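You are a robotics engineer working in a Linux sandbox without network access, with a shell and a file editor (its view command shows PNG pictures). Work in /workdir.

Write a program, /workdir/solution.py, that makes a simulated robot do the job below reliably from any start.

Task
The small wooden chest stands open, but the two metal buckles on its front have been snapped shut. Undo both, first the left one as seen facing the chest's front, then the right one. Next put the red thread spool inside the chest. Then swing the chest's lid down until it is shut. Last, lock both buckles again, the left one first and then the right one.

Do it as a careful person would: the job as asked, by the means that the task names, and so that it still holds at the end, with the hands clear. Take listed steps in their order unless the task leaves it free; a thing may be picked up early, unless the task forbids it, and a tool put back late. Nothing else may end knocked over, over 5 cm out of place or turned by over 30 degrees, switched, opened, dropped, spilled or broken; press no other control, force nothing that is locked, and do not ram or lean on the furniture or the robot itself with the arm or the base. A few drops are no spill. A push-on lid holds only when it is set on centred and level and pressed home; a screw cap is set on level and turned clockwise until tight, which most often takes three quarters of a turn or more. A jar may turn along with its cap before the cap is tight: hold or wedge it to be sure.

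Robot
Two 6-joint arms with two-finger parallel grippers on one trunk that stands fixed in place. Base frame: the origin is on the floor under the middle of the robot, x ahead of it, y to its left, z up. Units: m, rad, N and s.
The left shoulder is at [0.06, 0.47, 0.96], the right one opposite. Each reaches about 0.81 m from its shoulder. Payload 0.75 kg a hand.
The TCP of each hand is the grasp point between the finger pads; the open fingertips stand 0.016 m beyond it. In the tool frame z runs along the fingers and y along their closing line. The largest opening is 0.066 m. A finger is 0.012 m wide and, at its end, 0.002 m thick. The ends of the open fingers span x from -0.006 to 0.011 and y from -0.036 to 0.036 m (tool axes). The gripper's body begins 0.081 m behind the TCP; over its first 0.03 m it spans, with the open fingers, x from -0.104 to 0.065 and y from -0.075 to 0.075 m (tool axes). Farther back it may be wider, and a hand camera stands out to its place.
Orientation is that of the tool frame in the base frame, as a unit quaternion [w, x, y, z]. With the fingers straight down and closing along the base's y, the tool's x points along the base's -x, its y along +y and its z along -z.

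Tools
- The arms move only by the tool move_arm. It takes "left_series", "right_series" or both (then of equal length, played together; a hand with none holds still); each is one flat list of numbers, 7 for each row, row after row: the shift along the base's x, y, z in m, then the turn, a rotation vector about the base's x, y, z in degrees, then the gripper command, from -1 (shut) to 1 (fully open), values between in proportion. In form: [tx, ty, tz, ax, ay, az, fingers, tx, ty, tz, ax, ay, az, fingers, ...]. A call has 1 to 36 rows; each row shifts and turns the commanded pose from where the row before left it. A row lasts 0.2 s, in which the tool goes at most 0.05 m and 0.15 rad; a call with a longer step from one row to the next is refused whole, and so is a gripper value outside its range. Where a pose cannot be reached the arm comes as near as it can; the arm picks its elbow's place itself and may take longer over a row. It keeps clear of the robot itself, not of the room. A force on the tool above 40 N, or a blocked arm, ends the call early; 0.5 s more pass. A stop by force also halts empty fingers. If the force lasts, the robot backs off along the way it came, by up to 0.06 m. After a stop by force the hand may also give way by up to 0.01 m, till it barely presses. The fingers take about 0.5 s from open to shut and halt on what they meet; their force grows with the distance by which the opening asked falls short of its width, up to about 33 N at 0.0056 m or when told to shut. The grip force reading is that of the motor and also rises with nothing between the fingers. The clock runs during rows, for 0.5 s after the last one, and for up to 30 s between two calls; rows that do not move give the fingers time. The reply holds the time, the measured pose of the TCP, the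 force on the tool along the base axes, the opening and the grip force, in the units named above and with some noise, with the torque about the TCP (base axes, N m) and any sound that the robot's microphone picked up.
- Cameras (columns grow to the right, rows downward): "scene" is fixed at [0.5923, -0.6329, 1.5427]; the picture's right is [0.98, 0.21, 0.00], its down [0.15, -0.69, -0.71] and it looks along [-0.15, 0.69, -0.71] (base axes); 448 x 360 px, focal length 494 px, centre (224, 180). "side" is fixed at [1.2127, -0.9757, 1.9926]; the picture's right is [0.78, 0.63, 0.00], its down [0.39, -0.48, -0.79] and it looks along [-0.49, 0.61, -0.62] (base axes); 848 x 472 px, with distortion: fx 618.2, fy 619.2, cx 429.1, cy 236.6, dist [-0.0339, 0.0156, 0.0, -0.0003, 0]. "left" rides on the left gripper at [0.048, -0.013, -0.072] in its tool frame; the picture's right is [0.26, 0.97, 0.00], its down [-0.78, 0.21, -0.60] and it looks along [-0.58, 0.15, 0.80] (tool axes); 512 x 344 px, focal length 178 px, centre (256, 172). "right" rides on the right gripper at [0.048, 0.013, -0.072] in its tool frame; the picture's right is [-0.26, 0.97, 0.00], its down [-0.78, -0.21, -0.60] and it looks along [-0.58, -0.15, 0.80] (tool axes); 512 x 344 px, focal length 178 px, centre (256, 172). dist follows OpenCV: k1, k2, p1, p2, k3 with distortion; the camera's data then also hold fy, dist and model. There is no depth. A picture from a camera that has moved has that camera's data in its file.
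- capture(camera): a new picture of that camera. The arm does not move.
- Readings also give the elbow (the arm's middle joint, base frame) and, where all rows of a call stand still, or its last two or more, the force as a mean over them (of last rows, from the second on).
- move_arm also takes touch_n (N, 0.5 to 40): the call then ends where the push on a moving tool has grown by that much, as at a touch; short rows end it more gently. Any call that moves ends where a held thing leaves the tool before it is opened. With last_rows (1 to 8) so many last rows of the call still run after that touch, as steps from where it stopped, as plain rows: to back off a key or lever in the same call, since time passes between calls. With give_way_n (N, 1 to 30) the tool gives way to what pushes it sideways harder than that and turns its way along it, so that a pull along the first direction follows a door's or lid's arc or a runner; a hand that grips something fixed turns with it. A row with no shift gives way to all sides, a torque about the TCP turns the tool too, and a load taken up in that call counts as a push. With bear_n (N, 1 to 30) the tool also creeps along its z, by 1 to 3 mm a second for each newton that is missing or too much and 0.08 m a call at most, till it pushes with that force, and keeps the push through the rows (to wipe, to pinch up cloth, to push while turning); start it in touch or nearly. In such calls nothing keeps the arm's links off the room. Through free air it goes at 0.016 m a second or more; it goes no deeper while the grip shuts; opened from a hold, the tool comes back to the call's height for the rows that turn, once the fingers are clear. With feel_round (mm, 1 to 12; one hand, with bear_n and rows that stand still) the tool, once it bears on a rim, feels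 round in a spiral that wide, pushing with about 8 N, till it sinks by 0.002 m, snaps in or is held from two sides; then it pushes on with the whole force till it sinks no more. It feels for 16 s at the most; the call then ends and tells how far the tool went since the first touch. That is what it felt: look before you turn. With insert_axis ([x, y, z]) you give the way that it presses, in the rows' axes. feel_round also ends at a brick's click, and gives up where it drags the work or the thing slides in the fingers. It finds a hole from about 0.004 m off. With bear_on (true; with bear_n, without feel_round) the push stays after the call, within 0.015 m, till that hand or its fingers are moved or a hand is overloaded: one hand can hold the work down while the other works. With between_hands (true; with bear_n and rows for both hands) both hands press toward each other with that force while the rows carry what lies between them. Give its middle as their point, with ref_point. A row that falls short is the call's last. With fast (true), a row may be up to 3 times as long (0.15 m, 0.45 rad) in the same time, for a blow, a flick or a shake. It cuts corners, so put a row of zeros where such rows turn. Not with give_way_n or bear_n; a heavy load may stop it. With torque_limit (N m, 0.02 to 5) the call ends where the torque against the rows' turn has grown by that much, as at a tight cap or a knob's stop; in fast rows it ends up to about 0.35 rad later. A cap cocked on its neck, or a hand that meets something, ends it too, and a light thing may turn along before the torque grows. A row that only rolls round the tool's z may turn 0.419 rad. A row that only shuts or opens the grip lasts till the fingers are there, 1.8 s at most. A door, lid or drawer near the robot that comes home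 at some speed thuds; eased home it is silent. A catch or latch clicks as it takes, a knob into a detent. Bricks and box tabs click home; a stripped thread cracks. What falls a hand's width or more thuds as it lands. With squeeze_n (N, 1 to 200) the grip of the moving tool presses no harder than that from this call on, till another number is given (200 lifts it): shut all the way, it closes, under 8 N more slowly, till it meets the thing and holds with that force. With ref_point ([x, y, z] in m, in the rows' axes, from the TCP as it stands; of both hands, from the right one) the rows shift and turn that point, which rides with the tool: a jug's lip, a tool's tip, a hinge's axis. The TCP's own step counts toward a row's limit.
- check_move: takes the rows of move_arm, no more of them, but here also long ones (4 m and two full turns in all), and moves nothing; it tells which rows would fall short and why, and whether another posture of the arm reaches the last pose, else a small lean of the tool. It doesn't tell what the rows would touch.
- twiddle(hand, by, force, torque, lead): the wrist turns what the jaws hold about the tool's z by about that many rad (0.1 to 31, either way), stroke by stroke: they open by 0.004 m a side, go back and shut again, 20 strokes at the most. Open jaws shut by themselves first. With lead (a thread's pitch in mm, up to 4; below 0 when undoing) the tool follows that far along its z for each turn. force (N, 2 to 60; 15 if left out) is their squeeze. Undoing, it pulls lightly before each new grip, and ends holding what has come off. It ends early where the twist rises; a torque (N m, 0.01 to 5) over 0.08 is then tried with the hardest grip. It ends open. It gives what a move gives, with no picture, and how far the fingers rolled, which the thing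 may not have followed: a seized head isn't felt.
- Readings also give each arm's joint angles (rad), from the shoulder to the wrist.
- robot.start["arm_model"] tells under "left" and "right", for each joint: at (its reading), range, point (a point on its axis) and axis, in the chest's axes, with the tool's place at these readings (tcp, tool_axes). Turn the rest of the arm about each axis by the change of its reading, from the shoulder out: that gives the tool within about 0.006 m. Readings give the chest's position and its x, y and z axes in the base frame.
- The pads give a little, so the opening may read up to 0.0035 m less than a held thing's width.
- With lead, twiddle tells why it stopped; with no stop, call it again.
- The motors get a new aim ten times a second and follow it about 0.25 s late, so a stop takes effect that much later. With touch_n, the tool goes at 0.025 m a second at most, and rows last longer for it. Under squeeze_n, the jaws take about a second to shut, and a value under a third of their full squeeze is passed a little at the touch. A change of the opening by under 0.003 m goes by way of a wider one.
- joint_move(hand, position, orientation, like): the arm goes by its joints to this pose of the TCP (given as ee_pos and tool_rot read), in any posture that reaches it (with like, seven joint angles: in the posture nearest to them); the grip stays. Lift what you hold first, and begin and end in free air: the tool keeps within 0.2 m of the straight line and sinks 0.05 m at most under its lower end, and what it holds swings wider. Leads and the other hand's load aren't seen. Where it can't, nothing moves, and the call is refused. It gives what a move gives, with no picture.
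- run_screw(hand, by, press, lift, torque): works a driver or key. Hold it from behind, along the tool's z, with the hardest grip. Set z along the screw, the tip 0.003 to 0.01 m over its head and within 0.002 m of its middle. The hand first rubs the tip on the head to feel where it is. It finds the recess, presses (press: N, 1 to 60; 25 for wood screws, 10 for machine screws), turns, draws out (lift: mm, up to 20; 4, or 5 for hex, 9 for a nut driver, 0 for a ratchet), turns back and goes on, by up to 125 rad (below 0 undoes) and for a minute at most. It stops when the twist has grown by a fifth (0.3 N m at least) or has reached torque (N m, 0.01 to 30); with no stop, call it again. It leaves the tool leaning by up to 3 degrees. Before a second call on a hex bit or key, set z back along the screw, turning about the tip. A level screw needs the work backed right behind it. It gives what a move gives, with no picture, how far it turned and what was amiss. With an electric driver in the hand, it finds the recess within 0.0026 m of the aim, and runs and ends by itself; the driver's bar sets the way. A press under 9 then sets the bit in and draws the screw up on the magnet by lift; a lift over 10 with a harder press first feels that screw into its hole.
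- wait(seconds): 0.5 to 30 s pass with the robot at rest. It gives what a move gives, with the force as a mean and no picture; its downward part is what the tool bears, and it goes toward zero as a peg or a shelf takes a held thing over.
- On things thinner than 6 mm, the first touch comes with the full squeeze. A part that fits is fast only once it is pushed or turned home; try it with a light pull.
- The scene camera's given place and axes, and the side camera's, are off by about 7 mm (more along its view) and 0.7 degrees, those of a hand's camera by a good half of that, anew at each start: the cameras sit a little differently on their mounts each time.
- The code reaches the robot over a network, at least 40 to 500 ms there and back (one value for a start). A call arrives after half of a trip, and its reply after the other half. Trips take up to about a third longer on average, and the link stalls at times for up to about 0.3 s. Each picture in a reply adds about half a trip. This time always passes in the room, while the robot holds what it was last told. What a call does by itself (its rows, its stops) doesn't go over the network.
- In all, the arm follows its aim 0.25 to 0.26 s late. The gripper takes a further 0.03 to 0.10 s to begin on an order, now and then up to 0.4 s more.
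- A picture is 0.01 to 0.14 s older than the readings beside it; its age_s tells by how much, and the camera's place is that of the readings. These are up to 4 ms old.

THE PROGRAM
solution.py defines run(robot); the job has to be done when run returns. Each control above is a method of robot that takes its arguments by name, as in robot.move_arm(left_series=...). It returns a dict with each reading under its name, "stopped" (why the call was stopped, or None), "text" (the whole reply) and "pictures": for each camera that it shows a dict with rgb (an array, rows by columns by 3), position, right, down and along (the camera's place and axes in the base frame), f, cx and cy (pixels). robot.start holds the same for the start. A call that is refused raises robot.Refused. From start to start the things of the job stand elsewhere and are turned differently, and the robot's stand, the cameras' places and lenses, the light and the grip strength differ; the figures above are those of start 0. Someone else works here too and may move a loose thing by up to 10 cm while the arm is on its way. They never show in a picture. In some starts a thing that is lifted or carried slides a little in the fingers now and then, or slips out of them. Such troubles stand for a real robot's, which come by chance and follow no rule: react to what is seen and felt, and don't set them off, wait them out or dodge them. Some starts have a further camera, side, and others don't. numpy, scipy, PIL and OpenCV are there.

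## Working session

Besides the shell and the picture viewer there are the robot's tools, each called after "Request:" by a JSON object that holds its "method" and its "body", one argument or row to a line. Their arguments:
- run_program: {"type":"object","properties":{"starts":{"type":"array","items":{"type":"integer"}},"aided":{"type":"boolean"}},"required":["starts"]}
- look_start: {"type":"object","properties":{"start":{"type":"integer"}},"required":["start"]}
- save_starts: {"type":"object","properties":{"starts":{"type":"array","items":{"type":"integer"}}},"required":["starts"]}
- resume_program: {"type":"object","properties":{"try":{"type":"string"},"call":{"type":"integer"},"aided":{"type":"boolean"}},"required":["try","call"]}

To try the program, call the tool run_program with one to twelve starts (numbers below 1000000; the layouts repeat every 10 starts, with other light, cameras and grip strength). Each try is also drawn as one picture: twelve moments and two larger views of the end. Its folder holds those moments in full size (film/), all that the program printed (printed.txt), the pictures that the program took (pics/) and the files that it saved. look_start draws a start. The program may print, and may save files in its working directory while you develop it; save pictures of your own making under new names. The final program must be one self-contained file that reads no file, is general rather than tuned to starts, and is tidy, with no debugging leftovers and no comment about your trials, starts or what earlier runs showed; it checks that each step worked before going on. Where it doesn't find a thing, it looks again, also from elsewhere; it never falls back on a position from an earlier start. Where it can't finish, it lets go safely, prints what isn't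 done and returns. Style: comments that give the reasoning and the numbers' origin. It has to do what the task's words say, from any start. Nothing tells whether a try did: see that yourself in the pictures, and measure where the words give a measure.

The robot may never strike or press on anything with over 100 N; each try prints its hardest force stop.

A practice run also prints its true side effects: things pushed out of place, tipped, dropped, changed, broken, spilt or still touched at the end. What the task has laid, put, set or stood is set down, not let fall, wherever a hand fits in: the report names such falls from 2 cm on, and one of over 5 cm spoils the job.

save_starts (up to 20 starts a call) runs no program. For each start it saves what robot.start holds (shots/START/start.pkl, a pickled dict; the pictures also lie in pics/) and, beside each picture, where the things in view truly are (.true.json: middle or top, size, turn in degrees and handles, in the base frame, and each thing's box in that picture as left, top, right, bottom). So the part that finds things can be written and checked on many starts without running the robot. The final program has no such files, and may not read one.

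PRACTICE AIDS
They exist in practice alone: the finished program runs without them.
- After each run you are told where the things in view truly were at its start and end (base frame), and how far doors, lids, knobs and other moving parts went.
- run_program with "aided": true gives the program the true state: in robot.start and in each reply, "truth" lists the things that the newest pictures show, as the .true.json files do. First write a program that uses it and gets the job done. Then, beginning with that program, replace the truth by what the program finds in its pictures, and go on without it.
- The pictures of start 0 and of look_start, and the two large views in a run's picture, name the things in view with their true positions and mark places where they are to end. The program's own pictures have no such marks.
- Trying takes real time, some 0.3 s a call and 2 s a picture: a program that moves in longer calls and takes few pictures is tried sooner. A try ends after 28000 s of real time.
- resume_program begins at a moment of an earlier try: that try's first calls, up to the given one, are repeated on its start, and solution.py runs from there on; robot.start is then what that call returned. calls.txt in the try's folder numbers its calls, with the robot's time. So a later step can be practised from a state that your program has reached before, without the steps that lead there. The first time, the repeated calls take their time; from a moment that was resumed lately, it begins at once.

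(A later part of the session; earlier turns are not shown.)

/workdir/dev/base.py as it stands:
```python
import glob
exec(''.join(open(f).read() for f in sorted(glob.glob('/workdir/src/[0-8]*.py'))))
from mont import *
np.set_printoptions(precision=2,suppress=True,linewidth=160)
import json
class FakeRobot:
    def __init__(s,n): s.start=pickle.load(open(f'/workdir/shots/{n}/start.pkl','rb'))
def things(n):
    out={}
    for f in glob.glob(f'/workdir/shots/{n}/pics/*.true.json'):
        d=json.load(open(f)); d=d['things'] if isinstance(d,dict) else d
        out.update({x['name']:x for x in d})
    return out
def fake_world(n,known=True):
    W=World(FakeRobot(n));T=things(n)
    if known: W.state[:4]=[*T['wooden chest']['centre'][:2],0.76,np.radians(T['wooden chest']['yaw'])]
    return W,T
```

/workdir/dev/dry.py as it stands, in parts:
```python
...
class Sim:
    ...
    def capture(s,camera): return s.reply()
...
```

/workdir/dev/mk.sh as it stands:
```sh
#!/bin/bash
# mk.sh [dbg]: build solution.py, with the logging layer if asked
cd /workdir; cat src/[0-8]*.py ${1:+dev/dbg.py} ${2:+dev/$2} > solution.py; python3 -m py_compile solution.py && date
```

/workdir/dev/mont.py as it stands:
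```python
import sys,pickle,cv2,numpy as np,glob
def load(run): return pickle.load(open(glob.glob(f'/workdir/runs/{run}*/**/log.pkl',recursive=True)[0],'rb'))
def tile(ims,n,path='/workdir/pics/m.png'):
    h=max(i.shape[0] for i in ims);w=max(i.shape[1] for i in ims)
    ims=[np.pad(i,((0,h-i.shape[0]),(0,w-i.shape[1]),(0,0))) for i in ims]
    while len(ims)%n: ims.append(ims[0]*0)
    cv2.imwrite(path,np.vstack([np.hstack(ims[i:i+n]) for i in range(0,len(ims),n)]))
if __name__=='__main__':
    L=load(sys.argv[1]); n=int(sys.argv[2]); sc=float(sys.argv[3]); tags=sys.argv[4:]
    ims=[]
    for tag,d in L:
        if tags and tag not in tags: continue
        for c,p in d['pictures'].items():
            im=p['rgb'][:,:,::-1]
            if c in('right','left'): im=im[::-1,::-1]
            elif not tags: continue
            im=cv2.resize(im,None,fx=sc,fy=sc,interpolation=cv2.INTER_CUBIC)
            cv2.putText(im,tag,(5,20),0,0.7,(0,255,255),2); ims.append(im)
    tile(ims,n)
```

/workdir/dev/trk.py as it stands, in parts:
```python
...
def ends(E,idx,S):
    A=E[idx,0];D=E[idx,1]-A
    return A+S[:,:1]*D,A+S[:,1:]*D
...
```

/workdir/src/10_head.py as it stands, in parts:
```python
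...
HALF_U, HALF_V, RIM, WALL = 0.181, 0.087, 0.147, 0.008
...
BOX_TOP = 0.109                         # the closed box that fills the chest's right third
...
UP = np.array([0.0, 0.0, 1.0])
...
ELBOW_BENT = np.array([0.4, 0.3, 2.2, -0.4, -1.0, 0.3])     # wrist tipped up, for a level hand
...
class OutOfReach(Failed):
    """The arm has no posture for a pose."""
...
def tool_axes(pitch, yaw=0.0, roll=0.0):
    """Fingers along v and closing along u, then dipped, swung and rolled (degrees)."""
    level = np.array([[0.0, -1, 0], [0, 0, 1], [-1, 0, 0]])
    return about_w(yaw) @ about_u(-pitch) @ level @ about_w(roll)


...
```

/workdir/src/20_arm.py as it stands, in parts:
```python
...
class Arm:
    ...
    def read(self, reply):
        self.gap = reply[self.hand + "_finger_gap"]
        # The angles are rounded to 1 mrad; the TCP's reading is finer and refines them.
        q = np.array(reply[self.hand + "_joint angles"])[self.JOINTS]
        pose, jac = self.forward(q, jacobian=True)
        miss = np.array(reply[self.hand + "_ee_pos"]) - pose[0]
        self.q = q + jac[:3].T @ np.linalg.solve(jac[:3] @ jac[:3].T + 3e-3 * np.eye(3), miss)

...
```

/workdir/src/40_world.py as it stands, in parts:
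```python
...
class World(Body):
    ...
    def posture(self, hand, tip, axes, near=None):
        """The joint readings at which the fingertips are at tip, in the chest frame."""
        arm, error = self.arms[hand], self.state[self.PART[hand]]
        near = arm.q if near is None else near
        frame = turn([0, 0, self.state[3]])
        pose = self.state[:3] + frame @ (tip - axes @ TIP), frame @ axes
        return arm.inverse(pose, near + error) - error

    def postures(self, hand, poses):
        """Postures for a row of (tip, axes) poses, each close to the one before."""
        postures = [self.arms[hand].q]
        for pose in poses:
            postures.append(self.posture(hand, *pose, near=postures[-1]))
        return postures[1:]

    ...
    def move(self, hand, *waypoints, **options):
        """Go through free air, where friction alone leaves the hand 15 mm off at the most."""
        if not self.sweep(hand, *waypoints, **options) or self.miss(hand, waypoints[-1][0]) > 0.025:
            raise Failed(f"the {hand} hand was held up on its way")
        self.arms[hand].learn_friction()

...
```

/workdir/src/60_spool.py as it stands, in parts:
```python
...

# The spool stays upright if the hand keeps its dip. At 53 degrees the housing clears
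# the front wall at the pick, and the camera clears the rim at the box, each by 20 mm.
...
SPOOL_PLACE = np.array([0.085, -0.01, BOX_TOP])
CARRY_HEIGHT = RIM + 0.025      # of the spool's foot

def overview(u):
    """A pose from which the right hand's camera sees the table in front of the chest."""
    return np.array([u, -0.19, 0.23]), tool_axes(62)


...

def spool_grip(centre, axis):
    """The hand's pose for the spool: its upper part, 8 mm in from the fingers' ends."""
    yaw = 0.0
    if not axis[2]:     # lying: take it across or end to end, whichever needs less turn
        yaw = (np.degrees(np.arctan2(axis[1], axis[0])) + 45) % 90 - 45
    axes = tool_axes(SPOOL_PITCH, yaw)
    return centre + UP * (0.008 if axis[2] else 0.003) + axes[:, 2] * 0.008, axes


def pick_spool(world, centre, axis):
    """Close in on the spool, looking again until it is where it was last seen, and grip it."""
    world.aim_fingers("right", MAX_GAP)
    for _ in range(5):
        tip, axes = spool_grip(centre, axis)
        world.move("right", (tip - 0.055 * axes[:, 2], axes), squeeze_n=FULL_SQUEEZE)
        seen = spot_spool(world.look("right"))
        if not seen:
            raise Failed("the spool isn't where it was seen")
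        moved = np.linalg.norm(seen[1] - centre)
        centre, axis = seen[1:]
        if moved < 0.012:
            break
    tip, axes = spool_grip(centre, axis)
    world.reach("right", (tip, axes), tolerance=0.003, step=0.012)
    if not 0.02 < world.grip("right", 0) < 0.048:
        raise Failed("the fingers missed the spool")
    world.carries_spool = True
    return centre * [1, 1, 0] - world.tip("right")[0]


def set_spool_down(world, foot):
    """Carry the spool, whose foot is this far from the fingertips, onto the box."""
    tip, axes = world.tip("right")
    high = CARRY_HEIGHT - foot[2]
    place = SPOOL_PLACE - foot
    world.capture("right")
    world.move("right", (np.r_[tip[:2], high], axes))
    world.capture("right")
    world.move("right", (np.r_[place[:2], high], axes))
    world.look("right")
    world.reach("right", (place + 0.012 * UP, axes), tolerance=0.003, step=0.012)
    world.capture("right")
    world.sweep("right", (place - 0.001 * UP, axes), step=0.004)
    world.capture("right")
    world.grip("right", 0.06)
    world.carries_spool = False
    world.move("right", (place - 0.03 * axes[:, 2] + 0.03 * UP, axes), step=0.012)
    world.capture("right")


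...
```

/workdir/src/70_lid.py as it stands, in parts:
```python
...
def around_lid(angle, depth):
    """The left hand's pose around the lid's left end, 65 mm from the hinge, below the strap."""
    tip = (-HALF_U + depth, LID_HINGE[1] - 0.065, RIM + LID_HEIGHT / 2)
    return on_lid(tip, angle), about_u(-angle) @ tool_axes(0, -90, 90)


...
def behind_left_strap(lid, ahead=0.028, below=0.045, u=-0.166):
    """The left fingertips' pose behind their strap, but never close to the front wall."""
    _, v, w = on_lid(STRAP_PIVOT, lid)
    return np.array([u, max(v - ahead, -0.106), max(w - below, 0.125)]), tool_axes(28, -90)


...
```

View /workdir/pics/m.png

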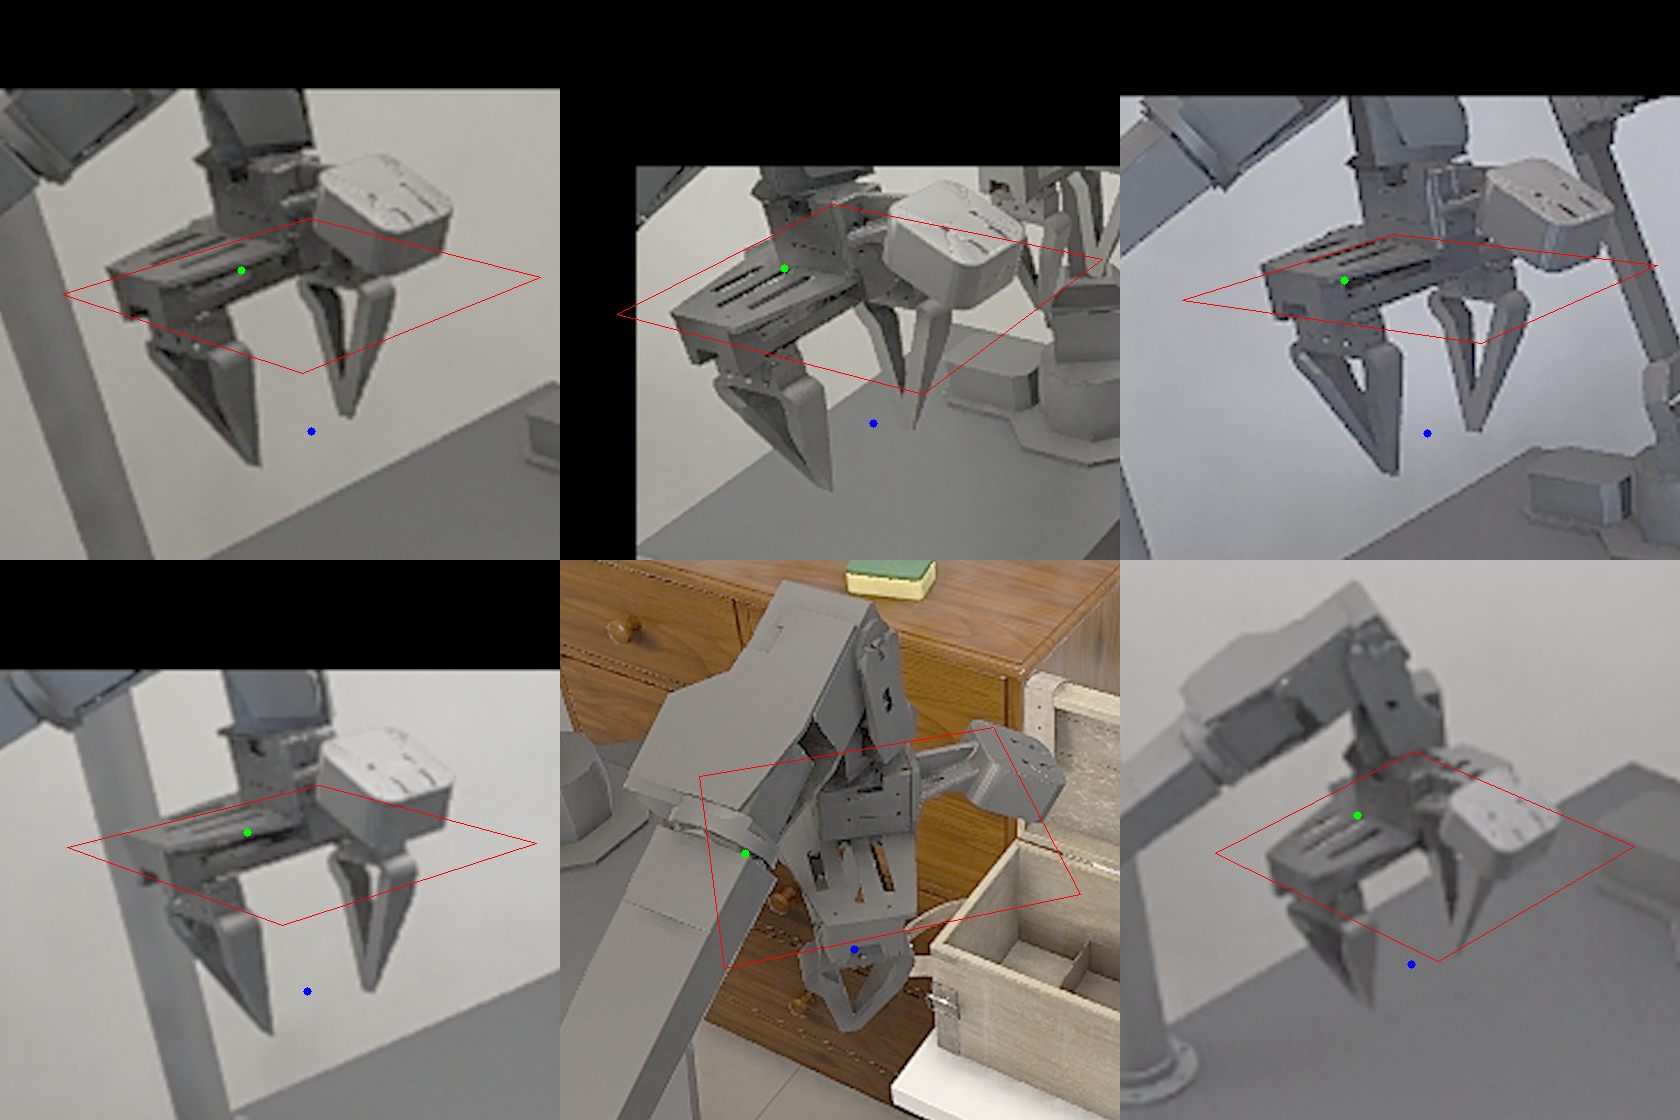

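```bash
cd /workdir/dev; cat > v9.py <<'E'
from base import *
for pitch in (36,40,43,46,50):
  for u,v,yaw in ((0.085,-0.02,0),(0.11,-0.025,0),(0.11,-0.025,-10),(0.075,-0.03,0)):
    out=[]
    for n in (0,1,2,3,8):
        W,T=fake_world(n);R=tool_axes(pitch,yaw);q=W.posture('right',*overview(0))
        try:
            qs=[W.posture('right',np.array([u,v,w+0.0295])+R[:,2]*0.008,R,near=q) for w in (RIM+0.025,BOX_TOP)]
            out.append('%.2f/%.2f q5 %.2f'%(qs[0][2],qs[1][2],qs[1][4]))
        except OutOfReach: out.append('-----------------')
    print(pitch,u,v,yaw,' | '.join(out))
E
python3 v9.py
```

```text
36 0.085 -0.02 0 1.30/1.37 q5 0.27 | 0.95/1.04 q5 0.38 | 0.95/1.04 q5 0.37 | 1.03/1.11 q5 0.29 | 1.40/1.46 q5 0.13
36 0.11 -0.025 0 1.29/1.36 q5 0.31 | 0.93/1.03 q5 0.41 | 0.94/1.03 q5 0.40 | 1.05/1.13 q5 0.29 | 1.41/1.48 q5 0.15
36 0.11 -0.025 -10 1.32/1.39 q5 0.16 | 0.98/1.07 q5 0.31 | 0.98/1.07 q5 0.31 | 1.05/1.13 q5 0.29 | 1.41/1.48 q5 0.15
36 0.075 -0.03 0 1.38/1.44 q5 0.24 | 1.05/1.13 q5 0.34 | 1.05/1.13 q5 0.33 | 1.11/1.19 q5 0.25 | 1.45/1.52 q5 0.10
40 0.085 -0.02 0 1.23/1.31 q5 0.35 | 0.84/0.95 q5 0.49 | 0.84/0.96 q5 0.49 | 0.93/1.03 q5 0.42 | 1.33/1.40 q5 0.24
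40 0.11 -0.025 0 1.22/1.30 q5 0.39 | 0.83/0.94 q5 0.52 | 0.83/0.95 q5 0.51 | 0.95/1.05 q5 0.41 | 1.34/1.42 q5 0.25
40 0.11 -0.025 -10 1.25/1.33 q5 0.28 | 0.87/0.98 q5 0.44 | 0.87/0.98 q5 0.44 | 0.95/1.05 q5 0.41 | 1.34/1.42 q5 0.25
40 0.075 -0.03 0 1.31/1.39 q5 0.32 | 0.95/1.05 q5 0.44 | 0.96/1.06 q5 0.44 | 1.02/1.11 q5 0.38 | 1.39/1.46 q5 0.21
43 0.085 -0.02 0 1.17/1.26 q5 0.43 | 0.74/0.88 q5 0.59 | 0.75/0.88 q5 0.58 | 0.84/0.96 q5 0.52 | 1.27/1.35 q5 0.33
43 0.11 -0.025 0 1.15/1.25 q5 0.46 | 0.72/0.86 q5 0.61 | 0.73/0.87 q5 0.60 | 0.87/0.98 q5 0.51 | 1.28/1.37 q5 0.33
43 0.11 -0.025 -10 1.19/1.28 q5 0.37 | 0.78/0.91 q5 0.54 | 0.78/0.91 q5 0.54 | 0.87/0.99 q5 0.51 | 1.28/1.37 q5 0.33
43 0.075 -0.03 0 1.25/1.34 q5 0.39 | 0.87/0.99 q5 0.53 | 0.87/0.99 q5 0.53 | 0.94/1.05 q5 0.47 | 1.33/1.42 q5 0.30
46 0.085 -0.02 0 1.10/1.20 q5 0.51 | 0.61/0.79 q5 0.69 | 0.62/0.79 q5 0.69 | 0.74/0.88 q5 0.62 | 1.20/1.30 q5 0.42
46 0.11 -0.025 0 1.09/1.19 q5 0.53 | 0.59/0.77 q5 0.71 | 0.60/0.78 q5 0.70 | 0.77/0.90 q5 0.61 | 1.22/1.32 q5 0.42
46 0.11 -0.025 -10 1.12/1.22 q5 0.46 | 0.65/0.82 q5 0.65 | 0.66/0.82 q5 0.65 | 0.77/0.91 q5 0.61 | 1.22/1.32 q5 0.42
46 0.075 -0.03 0 1.18/1.28 q5 0.47 | 0.77/0.91 q5 0.63 | 0.77/0.91 q5 0.63 | 0.85/0.98 q5 0.57 | 1.27/1.36 q5 0.39
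50 0.085 -0.02 0 1.00/1.12 q5 0.63 | ----------------- | ----------------- | 0.54/0.75 q5 0.77 | 1.11/1.22 q5 0.55
50 0.11 -0.025 0 0.98/1.10 q5 0.64 | ----------------- | ----------------- | 0.58/0.78 q5 0.76 | 1.13/1.24 q5 0.54
50 0.11 -0.025 -10 1.02/1.13 q5 0.59 | ----------------- | ----------------- | 0.59/0.78 q5 0.76 | 1.13/1.24 q5 0.54
50 0.075 -0.03 0 1.09/1.20 q5 0.58 | 0.59/0.78 q5 0.77 | 0.60/0.79 q5 0.77 | 0.70/0.86 q5 0.71 | 1.18/1.29 q5 0.52
```

```bash
cd /workdir; python3 - <<'E'
s=open('src/60_spool.py').read()
a=s.index('# The spool stays upright');b=s.index('CARRY_HEIGHT')
s=s[:a]+'''# The spool stays upright if the hand keeps its dip. At 43 degrees the arm still reaches
# the box, and the front rim fits in behind the fingers with 15 mm to spare.
SPOOL_PITCH = 43
SPOOL_PLACE = np.array([0.085, -0.022, BOX_TOP])
'''+s[b:]
open('src/60_spool.py','w').write(s)
E
cd dev; export OMP_NUM_THREADS=1; python3 -u dry.py; ./mk.sh dbg
```

```text
0  "<string>", line 938, in set_spool_down
  File "<string>", line 787, in move
  File "<string>", line 783, in sweep
  File "<string>", line 769, in postures
  File "<string>", line 763, in posture
  File "<string>", line 146, in inverse
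base.OutOfReach: the right arm can't reach [ 0.44 -0.08  0.94]

0 54s r:swing_buckle elbow>1.49 wrist 0.21 lim 0.52 | r:stow_spool elbow>1.70 wrist 0.05 lim 0.62
1 154s r:swing_buckle elbow>1.21 wrist 0.21 lim 0.38 | r:stow_spool elbow>0.77 wrist 0.15 lim 0.34 | l:tip_lid elbow>1.79 wrist 0.97 lim 0.64 | r:take_right_strap elbow>0.94 wrist 0.45 lim 0.42 | l:lower_lid elbow>1.99 wrist 0.08 lim 0.77 | r:lower_lid elbow>1.01 wrist 0.39 lim 0.48
2 154s r:swing_buckle elbow>1.22 wrist 0.22 lim 0.38 | r:stow_spool elbow>0.77 wrist 0.08 lim 0.34 | l:tip_lid elbow>1.81 wrist 0.98 lim 0.63 | r:take_right_strap elbow>0.95 wrist 0.44 lim 0.43 | l:lower_lid elbow>2.01 wrist 0.08 lim 0.76 | r:lower_lid elbow>1.02 wrist 0.38 lim 0.49
3 155s r:swing_buckle elbow>1.19 wrist 0.22 lim 0.37 | r:stow_spool elbow>0.86 wrist 0.16 lim 0.38 | l:tip_lid elbow>2.08 wrist 1.05 lim 0.32 | r:take_right_strap elbow>1.13 wrist 0.30 lim 0.53 | l:lower_lid elbow>2.35 wrist 0.16 lim 0.47 | r:lower_lid elbow>1.19 wrist 0.23 lim 0.56
4  "<string>", line 938, in set_spool_down
  File "<string>", line 787, in move
  File "<string>", line 783, in sweep
  File "<string>", line 769, in postures
  File "<string>", line 763, in posture
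  File "<string>", line 146, in inverse
base.OutOfReach: the right arm can't reach [ 0.47 -0.04  0.9 ]

4 54s r:swing_buckle elbow>1.21 wrist 0.27 lim 0.38 | r:stow_spool elbow>1.47 wrist 0.04 lim 0.52
5 156s r:swing_buckle elbow>1.49 wrist 0.17 lim 0.51 | r:stow_spool elbow>1.18 wrist 0.11 lim 0.48 | l:tip_lid elbow>1.81 wrist 0.96 lim 0.59 | r:take_right_strap elbow>1.28 wrist 0.46 lim 0.61 | l:lower_lid elbow>1.97 wrist 0.14 lim 0.78 | r:lower_lid elbow>1.32 wrist 0.37 lim 0.61
6 154s r:swing_buckle elbow>1.49 wrist 0.17 lim 0.51 | r:stow_spool elbow>1.18 wrist 0.18 lim 0.54 | l:tip_lid elbow>1.81 wrist 0.97 lim 0.59 | r:take_right_strap elbow>1.28 wrist 0.46 lim 0.61 | l:lower_lid elbow>1.97 wrist 0.14 lim 0.77 | r:lower_lid elbow>1.32 wrist 0.37 lim 0.61
7 155s r:swing_buckle elbow>1.49 wrist 0.17 lim 0.51 | r:stow_spool elbow>1.18 wrist 0.27 lim 0.54 | l:tip_lid elbow>1.81 wrist 0.97 lim 0.59 | r:take_right_strap elbow>1.28 wrist 0.46 lim 0.61 | l:lower_lid elbow>1.97 wrist 0.14 lim 0.77 | r:lower_lid elbow>1.32 wrist 0.37 lim 0.61
8 155s r:swing_buckle elbow>1.46 wrist 0.18 lim 0.50 | r:stow_spool elbow>1.28 wrist 0.16 lim 0.54 | l:tip_lid elbow>2.09 wrist 1.04 lim 0.26 | r:take_right_strap elbow>1.47 wrist 0.25 lim 0.72 | l:lower_lid elbow>2.33 wrist 0.22 lim 0.43 | r:lower_lid elbow>1.51 wrist 0.19 lim 0.70
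9 155s r:swing_buckle elbow>1.49 wrist 0.17 lim 0.51 | r:stow_spool elbow>1.18 wrist 0.05 lim 0.11 | l:tip_lid elbow>1.81 wrist 0.97 lim 0.59 | r:take_right_strap elbow>1.28 wrist 0.45 lim 0.61 | l:lower_lid elbow>1.97 wrist 0.14 lim 0.77 | r:lower_lid elbow>1.32 wrist 0.36 lim 0.61
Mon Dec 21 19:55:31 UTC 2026
```

```bash
cd /workdir/dev; cat > v10.py <<'E'
from base import *
W,T=fake_world(0);print(W.arms['left'].limits.T)
for pitch,yaw in ((15,-90),(20,-90),(28,-90),(20,-75),(20,-105),(28,-105),(28,-75)):
    print(pitch,yaw)
    for n in (0,1,3,8):
        W,T=fake_world(n);R=tool_axes(pitch,yaw);q=W.posture('left',*around_lid(52,0),near=ELBOW_BENT);out=[q[3:]]
        for tip in (behind_left_strap(44,-0.03,0.07,u=-0.21)[0],behind_left_strap(44)[0],behind_left_strap(25)[0],behind_left_strap(7)[0]):
            q=W.posture('left',tip,R,near=q);out.append(q[3:])
        print('   ',n,*out,q[:3])
E
python3 v10.py
```

```text
[[-3.05 -1.82  0.03 -3.05 -1.83 -3.05]
 [ 3.05  1.22  3.11  3.05  2.2   3.05]]
15 -90
    0 [-0.24 -1.01 -0.54] [ 0.04 -0.61 -0.03] [ 0.4  -0.49 -0.31] [ 0.47 -0.65 -0.31] [ 0.41 -0.78 -0.22] [1.08 0.48 2.1 ]
    1 [-0.42 -1.01 -0.43] [-0.25 -0.62  0.16] [ 0.09 -0.47 -0.07] [ 0.23 -0.63 -0.15] [ 0.21 -0.78 -0.11] [0.94 0.46 2.14]
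    3 [-0.51 -1.19 -0.46] [-0.28 -0.71  0.16] [ 0.16 -0.57 -0.11] [ 0.31 -0.79 -0.16] [ 0.28 -0.99 -0.09] [1.01 0.31 2.51]
    8 [-0.32 -1.19 -0.54] [ 0.05 -0.7  -0.03] [ 0.47 -0.6  -0.32] [ 0.53 -0.81 -0.28] [ 0.47 -0.99 -0.16] [1.19 0.33 2.46]
20 -90
    0 [-0.24 -1.01 -0.54] [ 0.05 -0.45 -0.04] [ 0.54 -0.35 -0.45] [ 0.56 -0.51 -0.41] [ 0.46 -0.64 -0.28] [1.07 0.44 2.08]
    1 [-0.42 -1.01 -0.43] [-0.31 -0.46  0.23] [ 0.13 -0.32 -0.11] [ 0.28 -0.48 -0.2 ] [ 0.24 -0.63 -0.14] [0.93 0.42 2.12]
    3 [-0.51 -1.19 -0.46] [-0.34 -0.54  0.23] [ 0.21 -0.4  -0.17] [ 0.36 -0.62 -0.22] [ 0.3  -0.83 -0.13] [1.   0.24 2.49]
    8 [-0.32 -1.19 -0.54] [ 0.06 -0.52 -0.04] [ 0.59 -0.45 -0.45] [ 0.61 -0.65 -0.37] [ 0.51 -0.83 -0.22] [1.18 0.27 2.44]
28 -90
    0 [-0.24 -1.01 -0.54] [ 0.1  -0.2  -0.09] [ 1.23 -0.17 -1.14] [ 0.9  -0.3  -0.75] [ 0.64 -0.42 -0.47] [1.06 0.4  2.02]
    1 [-0.42 -1.01 -0.43] [-0.57 -0.23  0.49] [ 0.46 -0.08 -0.44] [ 0.5  -0.25 -0.42] [ 0.33 -0.39 -0.24] [0.93 0.37 2.07]
    3 [-0.51 -1.19 -0.46] [-0.57 -0.28  0.47] [ 0.49 -0.16 -0.45] [ 0.53 -0.37 -0.4 ] [ 0.37 -0.56 -0.21] [0.99 0.16 2.44]
    8 [-0.32 -1.19 -0.54] [ 0.11 -0.25 -0.09] [ 1.06 -0.25 -0.93] [ 0.85 -0.43 -0.62] [ 0.63 -0.59 -0.36] [1.16 0.19 2.39]
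20 -75
    0 [-0.24 -1.01 -0.54] [ 0.86 -0.58 -0.6 ] [ 1.23 -0.58 -0.94] [ 1.15 -0.69 -0.79] [ 1.02 -0.76 -0.6 ] [1.2  0.49 1.98]
    1 [-0.42 -1.01 -0.43] [ 0.59 -0.5  -0.43] [ 1.05 -0.49 -0.83] [ 0.97 -0.62 -0.67] [ 0.84 -0.72 -0.49] [1.07 0.46 2.05]
    3 [-0.51 -1.19 -0.46] [ 0.6  -0.58 -0.4 ] [ 1.04 -0.6  -0.75] [ 0.99 -0.77 -0.57] [ 0.86 -0.89 -0.36] [1.18 0.28 2.41]
    8 [-0.32 -1.19 -0.54] [ 0.89 -0.67 -0.57] [ 1.22 -0.7  -0.84] [ 1.16 -0.83 -0.65] [ 1.03 -0.92 -0.45] [1.34 0.32 2.33]
20 -105
    0 [-0.24 -1.01 -0.54] [-0.79 -0.56  0.56] [-0.63 -0.36  0.52] [-0.27 -0.47  0.2 ] [-0.2  -0.62  0.12] [0.93 0.43 2.1 ]
    1 [-0.42 -1.01 -0.43] [-1.02 -0.63  0.7 ] [-0.92 -0.44  0.74] [-0.55 -0.51  0.39] [-0.42 -0.65  0.25] [0.78 0.43 2.11]
    3 [-0.51 -1.19 -0.46] [-1.05 -0.74  0.64] [-0.81 -0.51  0.61] [-0.41 -0.63  0.25] [-0.31 -0.83  0.13] [0.79 0.24 2.49]
    8 [-0.32 -1.19 -0.54] [-0.81 -0.64  0.52] [-0.5  -0.43  0.38] [-0.14 -0.6   0.08] [-0.09 -0.81  0.04] [0.98 0.25 2.47]
28 -105
    0 [-0.24 -1.01 -0.54] [-1.16 -0.38  0.93] [-1.3  -0.2   1.19] [-0.49 -0.24  0.42] [-0.28 -0.38  0.21] [0.93 0.39 2.04]
    1 [-0.42 -1.01 -0.43] [-1.36 -0.49  1.05] [-1.47 -0.32  1.29] [-0.87 -0.31  0.72] [-0.58 -0.42  0.41] [0.79 0.38 2.06]
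    3 [-0.51 -1.19 -0.46] [-1.33 -0.57  0.95] [-1.26 -0.34  1.06] [-0.6  -0.38  0.45] [-0.38 -0.57  0.22] [0.8  0.16 2.44]
    8 [-0.32 -1.19 -0.54] [-1.12 -0.44  0.86] [-0.95 -0.22  0.84] [-0.21 -0.34  0.16] [-0.11 -0.54  0.07] [0.98 0.18 2.42]
28 -75
    0 [-0.24 -1.01 -0.54] [ 1.22 -0.41 -0.98] [ 1.63 -0.5  -1.35] [ 1.46 -0.57 -1.09] [ 1.25 -0.6  -0.84] [1.18 0.45 1.93]
    1 [-0.42 -1.01 -0.43] [ 0.95 -0.3  -0.8 ] [ 1.53 -0.38 -1.32] [ 1.3  -0.47 -1.01] [ 1.06 -0.54 -0.72] [1.06 0.41 2.  ]
    3 [-0.51 -1.19 -0.46] [ 0.91 -0.36 -0.72] [ 1.42 -0.46 -1.14] [ 1.23 -0.59 -0.83] [ 1.01 -0.68 -0.54] [1.16 0.21 2.36]
    8 [-0.32 -1.19 -0.54] [ 1.2  -0.48 -0.9 ] [ 1.54 -0.58 -1.17] [ 1.38 -0.68 -0.9 ] [ 1.19 -0.74 -0.64] [1.31 0.25 2.29]
```

```bash
cd /workdir; python3 - <<'E'
s=open('src/70_lid.py').read()
s=s.replace("tool_axes(28, -90)","tool_axes(20, -90)")
open('src/70_lid.py','w').write(s)
s=open('src/60_spool.py').read()
a=s.index('def spool_grip');b=s.index('def pick_spool')
s=s[:a]+'''def spool_grip(world, centre, axis):
    """The hand's pose for the spool: its upper part, 8 mm in from the fingers' ends."""
    if axis[2]:
        yaws = [0, -10, 10, -20, 20, -30, 30]
    else:       # lying: take it across or end to end; the fingers turn it by the rest
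        square = (np.degrees(np.arctan2(axis[1], axis[0])) + 45) % 90 - 45
        yaws = square + np.array([0, -10, 10, -20, 20])
    best, best_bend = None, 0.0
    for yaw in yaws:
        axes = tool_axes(SPOOL_PITCH, yaw)
        tip = centre + UP * (0.008 if axis[2] else 0.003) + axes[:, 2] * 0.008
        try:
            lift = world.postures("right", [(tip + h * UP, axes) for h in np.arange(0.18, -0.01, -0.03)])
        except OutOfReach:
            continue
        # With its wrist straight the arm can't follow a line, so a bend of 0.25 rad is sought.
        bend = min(0.25, np.abs(lift)[:, 4].min())
        if bend > best_bend:
            best, best_bend = (tip, axes), bend
    if best is None:
        raise OutOfReach("the spool is out of the right arm's reach")
    return best


'''+s[b:]
s=s.replace("spool_grip(centre, axis)","spool_grip(world, centre, axis)")
s=s.replace('''    return centre * [1, 1, 0] - world.tip("right")[0]
''','''    tip, axes = world.tip("right")
    return (centre * [1, 1, 0] - tip) @ axes
''')
s=s.replace('''    tip, axes = world.tip("right")
    high = CARRY_HEIGHT - foot[2]
    place = SPOOL_PLACE - foot
    world.capture("right")
    world.move("right", (np.r_[tip[:2], high], axes))
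''','''    tip, held = world.tip("right")
    axes = tool_axes(SPOOL_PITCH)
    place = SPOOL_PLACE - axes @ foot
    high = place[2] - BOX_TOP + CARRY_HEIGHT
    world.capture("right")
    world.move("right", (np.r_[tip[:2], high], held))
''')
open('src/60_spool.py','w').write(s)
E
cd dev; export OMP_NUM_THREADS=1; python3 -u dry.py; ./mk.sh dbg
```

```text
0 155s r:swing_buckle elbow>1.49 wrist 0.17 lim 0.51 | r:stow_spool elbow>1.18 wrist 0.30 lim 0.54 | l:tip_lid elbow>1.81 wrist 0.97 lim 0.59 | r:take_right_strap elbow>1.28 wrist 0.46 lim 0.61 | l:lower_lid elbow>2.05 wrist 0.35 lim 0.77 | r:lower_lid elbow>1.32 wrist 0.37 lim 0.61
1 154s r:swing_buckle elbow>1.21 wrist 0.21 lim 0.38 | r:stow_spool elbow>0.77 wrist 0.32 lim 0.34 | l:tip_lid elbow>1.79 wrist 0.97 lim 0.64 | r:take_right_strap elbow>0.94 wrist 0.45 lim 0.42 | l:lower_lid elbow>2.08 wrist 0.32 lim 0.77 | r:lower_lid elbow>1.01 wrist 0.39 lim 0.48
2 154s r:swing_buckle elbow>1.22 wrist 0.22 lim 0.38 | r:stow_spool elbow>0.77 wrist 0.25 lim 0.34 | l:tip_lid elbow>1.81 wrist 0.98 lim 0.63 | r:take_right_strap elbow>0.95 wrist 0.44 lim 0.43 | l:lower_lid elbow>2.10 wrist 0.32 lim 0.76 | r:lower_lid elbow>1.02 wrist 0.38 lim 0.49
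3 155s r:swing_buckle elbow>1.19 wrist 0.22 lim 0.37 | r:stow_spool elbow>0.86 wrist 0.32 lim 0.38 | l:tip_lid elbow>2.08 wrist 1.05 lim 0.32 | r:take_right_strap elbow>1.13 wrist 0.30 lim 0.53 | l:lower_lid elbow>2.44 wrist 0.40 lim 0.45 | r:lower_lid elbow>1.19 wrist 0.23 lim 0.56
4 155s r:swing_buckle elbow>1.21 wrist 0.21 lim 0.38 | r:stow_spool elbow>0.77 wrist 0.33 lim 0.34 | l:tip_lid elbow>1.79 wrist 0.97 lim 0.64 | r:take_right_strap elbow>0.94 wrist 0.45 lim 0.42 | l:lower_lid elbow>2.08 wrist 0.32 lim 0.77 | r:lower_lid elbow>1.01 wrist 0.39 lim 0.48
5 155s r:swing_buckle elbow>1.49 wrist 0.17 lim 0.51 | r:stow_spool elbow>1.18 wrist 0.25 lim 0.54 | l:tip_lid elbow>1.81 wrist 0.96 lim 0.59 | r:take_right_strap elbow>1.28 wrist 0.46 lim 0.61 | l:lower_lid elbow>2.05 wrist 0.35 lim 0.77 | r:lower_lid elbow>1.32 wrist 0.37 lim 0.61
6 154s r:swing_buckle elbow>1.49 wrist 0.17 lim 0.51 | r:stow_spool elbow>1.18 wrist 0.33 lim 0.54 | l:tip_lid elbow>1.81 wrist 0.97 lim 0.59 | r:take_right_strap elbow>1.28 wrist 0.46 lim 0.61 | l:lower_lid elbow>2.05 wrist 0.35 lim 0.77 | r:lower_lid elbow>1.32 wrist 0.37 lim 0.61
7 154s r:swing_buckle elbow>1.49 wrist 0.17 lim 0.51 | r:stow_spool elbow>1.18 wrist 0.27 lim 0.54 | l:tip_lid elbow>1.81 wrist 0.97 lim 0.59 | r:take_right_strap elbow>1.28 wrist 0.46 lim 0.61 | l:lower_lid elbow>2.05 wrist 0.35 lim 0.77 | r:lower_lid elbow>1.32 wrist 0.37 lim 0.61
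8 155s r:swing_buckle elbow>1.46 wrist 0.18 lim 0.50 | r:stow_spool elbow>1.28 wrist 0.31 lim 0.59 | l:tip_lid elbow>2.09 wrist 1.04 lim 0.26 | r:take_right_strap elbow>1.47 wrist 0.25 lim 0.72 | l:lower_lid elbow>2.41 wrist 0.45 lim 0.42 | r:lower_lid elbow>1.51 wrist 0.19 lim 0.70
9 155s r:swing_buckle elbow>1.49 wrist 0.17 lim 0.51 | r:stow_spool elbow>1.18 wrist 0.31 lim 0.53 | l:tip_lid elbow>1.81 wrist 0.97 lim 0.59 | r:take_right_strap elbow>1.28 wrist 0.45 lim 0.61 | l:lower_lid elbow>2.06 wrist 0.35 lim 0.77 | r:lower_lid elbow>1.32 wrist 0.36 lim 0.61
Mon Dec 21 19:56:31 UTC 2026
```

Request:
{"method": "run_program", "body": {
  "starts": [0,12,15],
  "aided": true
}}

```text
start 0: the program ran to its end; ended at 2 s after 2 calls; force stops 0; side effects: none; picture: runs/012_start0/film.png
truly, at the start (base frame, m): left chest buckle middle [0.382, 0.023, 0.842], turned to 170.0 degrees (shut 170.0, open 0.0); right chest buckle middle [0.617, -0.212, 0.842], turned to 170.0 degrees (shut 170.0, open 0.0); thread spool middle [0.439, -0.073, 0.781], turned -19.0 degrees; wooden chest middle [0.565, -0.029, 0.833], turned -45.0 degrees; chest lid middle [0.65, 0.056, 0.992], turned to 95.0 degrees (shut 0.0, open 95.0); sponge middle [0.46, 0.544, 1.029]; water jug middle [0.346, 0.714, 1.085], turned 155.0 degrees; top right pine drawer middle [0.525, 0.592, 0.872], slid to 0.0 (shut 0.0, open 0.3); left lid strap middle [0.52, 0.154, 1.039], turned to 88.0 degrees (shut 0.0, open -100.0); kettle switch middle [0.227, 0.881, 1.051], turned to 0.0 degrees (shut 0.0, open 14.0); left chest handle middle [0.391, 0.109, 0.845], turned to -0.2 degrees (shut -50.0, open 78.0); spray bottle trigger middle [0.582, 0.8, 1.238], turned to -0.0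 degrees (shut 0.0, open 20.0)
truly, at the end (base frame, m): left chest buckle middle [0.382, 0.023, 0.842], turned to 170.0 degrees (shut 170.0, open 0.0); right chest buckle middle [0.617, -0.212, 0.842], turned to 170.0 degrees (shut 170.0, open 0.0); thread spool middle [0.439, -0.073, 0.781], turned -19.0 degrees; wooden chest middle [0.565, -0.029, 0.833], turned -45.0 degrees; chest lid middle [0.65, 0.056, 0.992], turned to 95.0 degrees (shut 0.0, open 95.0); sponge middle [0.46, 0.544, 1.029]; water jug middle [0.346, 0.714, 1.085], turned 155.0 degrees; left lid strap middle [0.52, 0.154, 1.039], turned to 88.0 degrees (shut 0.0, open -100.0); top right pine drawer middle [0.525, 0.592, 0.872], slid to 0.0 (shut 0.0, open 0.3); left chest handle middle [0.391, 0.109, 0.845], turned to -0.2 degrees (shut -50.0, open 78.0)
truly, parts that move: left chest buckle turns from 170 (shut) to 0 (open) degrees: 170 at the start, 170 to 170 on the way, 170 at the end; right chest buckle turns from 170 (shut) to 0 (open) degrees: 170 at the start, 170 to 170 on the way, 170 at the end; chest lid turns from 0 (shut) to 95 (open) degrees: 95 at the start, 95 to 95 on the way, 95 at the end; top right pine drawer slides from 0 (shut) to 300 (open) mm: 0 at the start, 0 to 0 on the way, 0 at the end; left lid strap turns from 0 (shut) to -100 (open) degrees: 88 at the start, 88 to 88 on the way, 88 at the end; kettle switch turns from 0 (shut) to 14 (open) degrees: 0 at the start, 0 to 0 on the way, 0 at the end; left chest handle turns from -50 (shut) to 78 (open) degrees: -0.2 at the start, -0.2 to -0.2 on the way, -0.2 at the end; spray bottle trigger turns from 0 (shut) to 20 (open) degrees: -0 at the start, -0 to -0 on the way, -0 at the end
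Traceback (most recent call last):
  File "solution.py", line 1192, in run
    try: _run(robot)
         ~~~~^^^^^^^
  File "solution.py", line 1125, in run
    find_chest(world)
    ~~~~~~~~~~^^^^^^^
  File "solution.py", line 1114, in find_chest
    if world.search(name):
       ~~~~~~~~~~~~^^^^^^
  File "solution.py", line 751, in search
    picture = self.capture(name)
  File "solution.py", line 1161, in capture
    p=_capture(self,name);T=_truth(self.last)
  File "solution.py", line 696, in capture
    picture = Picture(self.call("capture", camera=name)["pictures"][name])
                      ~~~~~~~~~^^^^^^^^^^^^^^^^^^^^^^^^
  File "solution.py", line 1145, in call
    try: r=_call(self,control,**a)
           ~~~~~^^^^^^^^^^^^^^^^^^
  File "solution.py", line 190, in call
    arm.read(reply)
    ~~~~~~~~^^^^^^^
  File "solution.py", line 149, in read
    self.gap = reply[self.hand + "_finger_gap"]
               ~~~~~^^^^^^^^^^^^^^^^^^^^^^^^^^^
KeyError: 'left_finger_gap'

start 12: the program ran to its end; ended at 2 s after 2 calls; force stops 0; side effects: none; picture: runs/012_start12/film.png
truly, at the start (base frame, m): left chest buckle middle [0.415, 0.063, 0.842], turned to 170.0 degrees (shut 170.0, open 0.0); right chest buckle middle [0.651, -0.172, 0.842], turned to 170.0 degrees (shut 170.0, open 0.0); thread spool middle [0.519, -0.078, 0.781], turned -67.0 degrees; wooden chest middle [0.598, 0.012, 0.833], turned -45.0 degrees; chest lid middle [0.683, 0.096, 0.992], turned to 95.0 degrees (shut 0.0, open 95.0); sponge middle [0.46, 0.544, 1.029]; water jug middle [0.346, 0.714, 1.085], turned 155.0 degrees; top right pine drawer middle [0.525, 0.592, 0.872], slid to 0.0 (shut 0.0, open 0.3); left lid strap middle [0.552, 0.194,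 1.039], turned to 88.0 degrees (shut 0.0, open -100.0); spray bottle trigger middle [0.582, 0.8, 1.238], turned to -0.0 degrees (shut 0.0, open 20.0); spray bottle middle [0.615, 0.785, 1.148], turned -25.0 degrees
truly, at the end (base frame, m): left chest buckle middle [0.415, 0.063, 0.842], turned to 170.0 degrees (shut 170.0, open 0.0); right chest buckle middle [0.651, -0.172, 0.842], turned to 170.0 degrees (shut 170.0, open 0.0); thread spool middle [0.519, -0.078, 0.781], turned -67.0 degrees; wooden chest middle [0.598, 0.012, 0.833], turned -45.0 degrees; chest lid middle [0.683, 0.096, 0.992], turned to 95.0 degrees (shut 0.0, open 95.0); sponge middle [0.46, 0.544, 1.029]; water jug middle [0.346, 0.714, 1.085], turned 155.0 degrees; left lid strap middle [0.552, 0.194, 1.039], turned to 88.0 degrees (shut 0.0, open -100.0); top right pine drawer middle [0.525, 0.592, 0.872], slid to 0.0 (shut 0.0, open 0.3)
truly, parts that move: left chest buckle turns from 170 (shut) to 0 (open) degrees: 170 at the start, 170 to 170 on the way, 170 at the end; right chest buckle turns from 170 (shut) to 0 (open) degrees: 170 at the start, 170 to 170 on the way, 170 at the end; chest lid turns from 0 (shut) to 95 (open) degrees: 95 at the start, 95 to 95 on the way, 95 at the end; top right pine drawer slides from 0 (shut) to 300 (open) mm: 0 at the start, 0 to 0 on the way, 0 at the end; left lid strap turns from 0 (shut) to -100 (open) degrees: 88 at the start, 88 to 88 on the way, 88 at the end; spray bottle trigger turns from 0 (shut) to 20 (open) degrees: -0 at the start, -0 to -0 on the way, -0 at the end
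Traceback (most recent call last):
  File "solution.py", line 1192, in run
    try: _run(robot)
         ~~~~^^^^^^^
  File "solution.py", line 1125, in run
    find_chest(world)
    ~~~~~~~~~~^^^^^^^
  File "solution.py", line 1114, in find_chest
    if world.search(name):
       ~~~~~~~~~~~~^^^^^^
  File "solution.py", line 751, in search
    picture = self.capture(name)
  File "solution.py", line 1161, in capture
    p=_capture(self,name);T=_truth(self.last)
  File "solution.py", line 696, in capture
    picture = Picture(self.call("capture", camera=name)["pictures"][name])
                      ~~~~~~~~~^^^^^^^^^^^^^^^^^^^^^^^^
  File "solution.py", line 1145, in call
    try: r=_call(self,control,**a)
           ~~~~~^^^^^^^^^^^^^^^^^^
  File "solution.py", line 190, in call
    arm.read(reply)
    ~~~~~~~~^^^^^^^
  File "solution.py", line 149, in read
    self.gap = reply[self.hand + "_finger_gap"]
               ~~~~~^^^^^^^^^^^^^^^^^^^^^^^^^^^
KeyError: 'left_finger_gap'

start 15: the program ran to its end; ended at 2 s after 2 calls; force stops 0; side effects: none; picture: runs/012_start15/film.png
truly, at the start (base frame, m): left chest buckle middle [0.382, 0.023, 0.842], turned to 170.0 degrees (shut 170.0, open 0.0); right chest buckle middle [0.617, -0.212, 0.842], turned to 170.0 degrees (shut 170.0, open 0.0); thread spool middle [0.385, -0.032, 0.781], turned -76.0 degrees; wooden chest middle [0.565, -0.029, 0.833], turned -45.0 degrees; chest lid middle [0.65, 0.056, 0.992], turned to 95.0 degrees (shut 0.0, open 95.0); sponge middle [0.46, 0.544, 1.029]; water jug middle [0.346, 0.714, 1.085], turned 155.0 degrees; top right pine drawer middle [0.525, 0.592, 0.872], slid to 0.0 (shut 0.0, open 0.3); left lid strap middle [0.52, 0.154, 1.039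], turned to 88.0 degrees (shut 0.0, open -100.0); spray bottle trigger middle [0.582, 0.8, 1.238], turned to -0.0 degrees (shut 0.0, open 20.0); kettle switch middle [0.227, 0.881, 1.051], turned to 0.0 degrees (shut 0.0, open 14.0)
truly, at the end (base frame, m): left chest buckle middle [0.382, 0.023, 0.842], turned to 170.0 degrees (shut 170.0, open 0.0); right chest buckle middle [0.617, -0.212, 0.842], turned to 170.0 degrees (shut 170.0, open 0.0); thread spool middle [0.385, -0.032, 0.781], turned -76.0 degrees; wooden chest middle [0.565, -0.029, 0.833], turned -45.0 degrees; chest lid middle [0.65, 0.056, 0.992], turned to 95.0 degrees (shut 0.0, open 95.0); sponge middle [0.46, 0.544, 1.029]; water jug middle [0.346, 0.714, 1.085], turned 155.0 degrees; left lid strap middle [0.52, 0.154, 1.039], turned to 88.0 degrees (shut 0.0, open -100.0); top right pine drawer middle [0.525, 0.592, 0.872], slid to 0.0 (shut 0.0, open 0.3)
truly, parts that move: left chest buckle turns from 170 (shut) to 0 (open) degrees: 170 at the start, 170 to 170 on the way, 170 at the end; right chest buckle turns from 170 (shut) to 0 (open) degrees: 170 at the start, 170 to 170 on the way, 170 at the end; chest lid turns from 0 (shut) to 95 (open) degrees: 95 at the start, 95 to 95 on the way, 95 at the end; top right pine drawer slides from 0 (shut) to 300 (open) mm: 0 at the start, 0 to 0 on the way, 0 at the end; left lid strap turns from 0 (shut) to -100 (open) degrees: 88 at the start, 88 to 88 on the way, 88 at the end; spray bottle trigger turns from 0 (shut) to 20 (open) degrees: -0 at the start, -0 to -0 on the way, -0 at the end; kettle switch turns from 0 (shut) to 14 (open) degrees: 0 at the start, 0 to 0 on the way, 0 at the end
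Traceback (most recent call last):
  File "solution.py", line 1192, in run
    try: _run(robot)
         ~~~~^^^^^^^
  File "solution.py", line 1125, in run
    find_chest(world)
    ~~~~~~~~~~^^^^^^^
  File "solution.py", line 1114, in find_chest
    if world.search(name):
       ~~~~~~~~~~~~^^^^^^
  File "solution.py", line 751, in search
    picture = self.capture(name)
  File "solution.py", line 1161, in capture
    p=_capture(self,name);T=_truth(self.last)
  File "solution.py", line 696, in capture
    picture = Picture(self.call("capture", camera=name)["pictures"][name])
                      ~~~~~~~~~^^^^^^^^^^^^^^^^^^^^^^^^
  File "solution.py", line 1145, in call
    try: r=_call(self,control,**a)
           ~~~~~^^^^^^^^^^^^^^^^^^
  File "solution.py", line 190, in call
    arm.read(reply)
    ~~~~~~~~^^^^^^^
  File "solution.py", line 149, in read
    self.gap = reply[self.hand + "_finger_gap"]
               ~~~~~^^^^^^^^^^^^^^^^^^^^^^^^^^^
KeyError: 'left_finger_gap'
```

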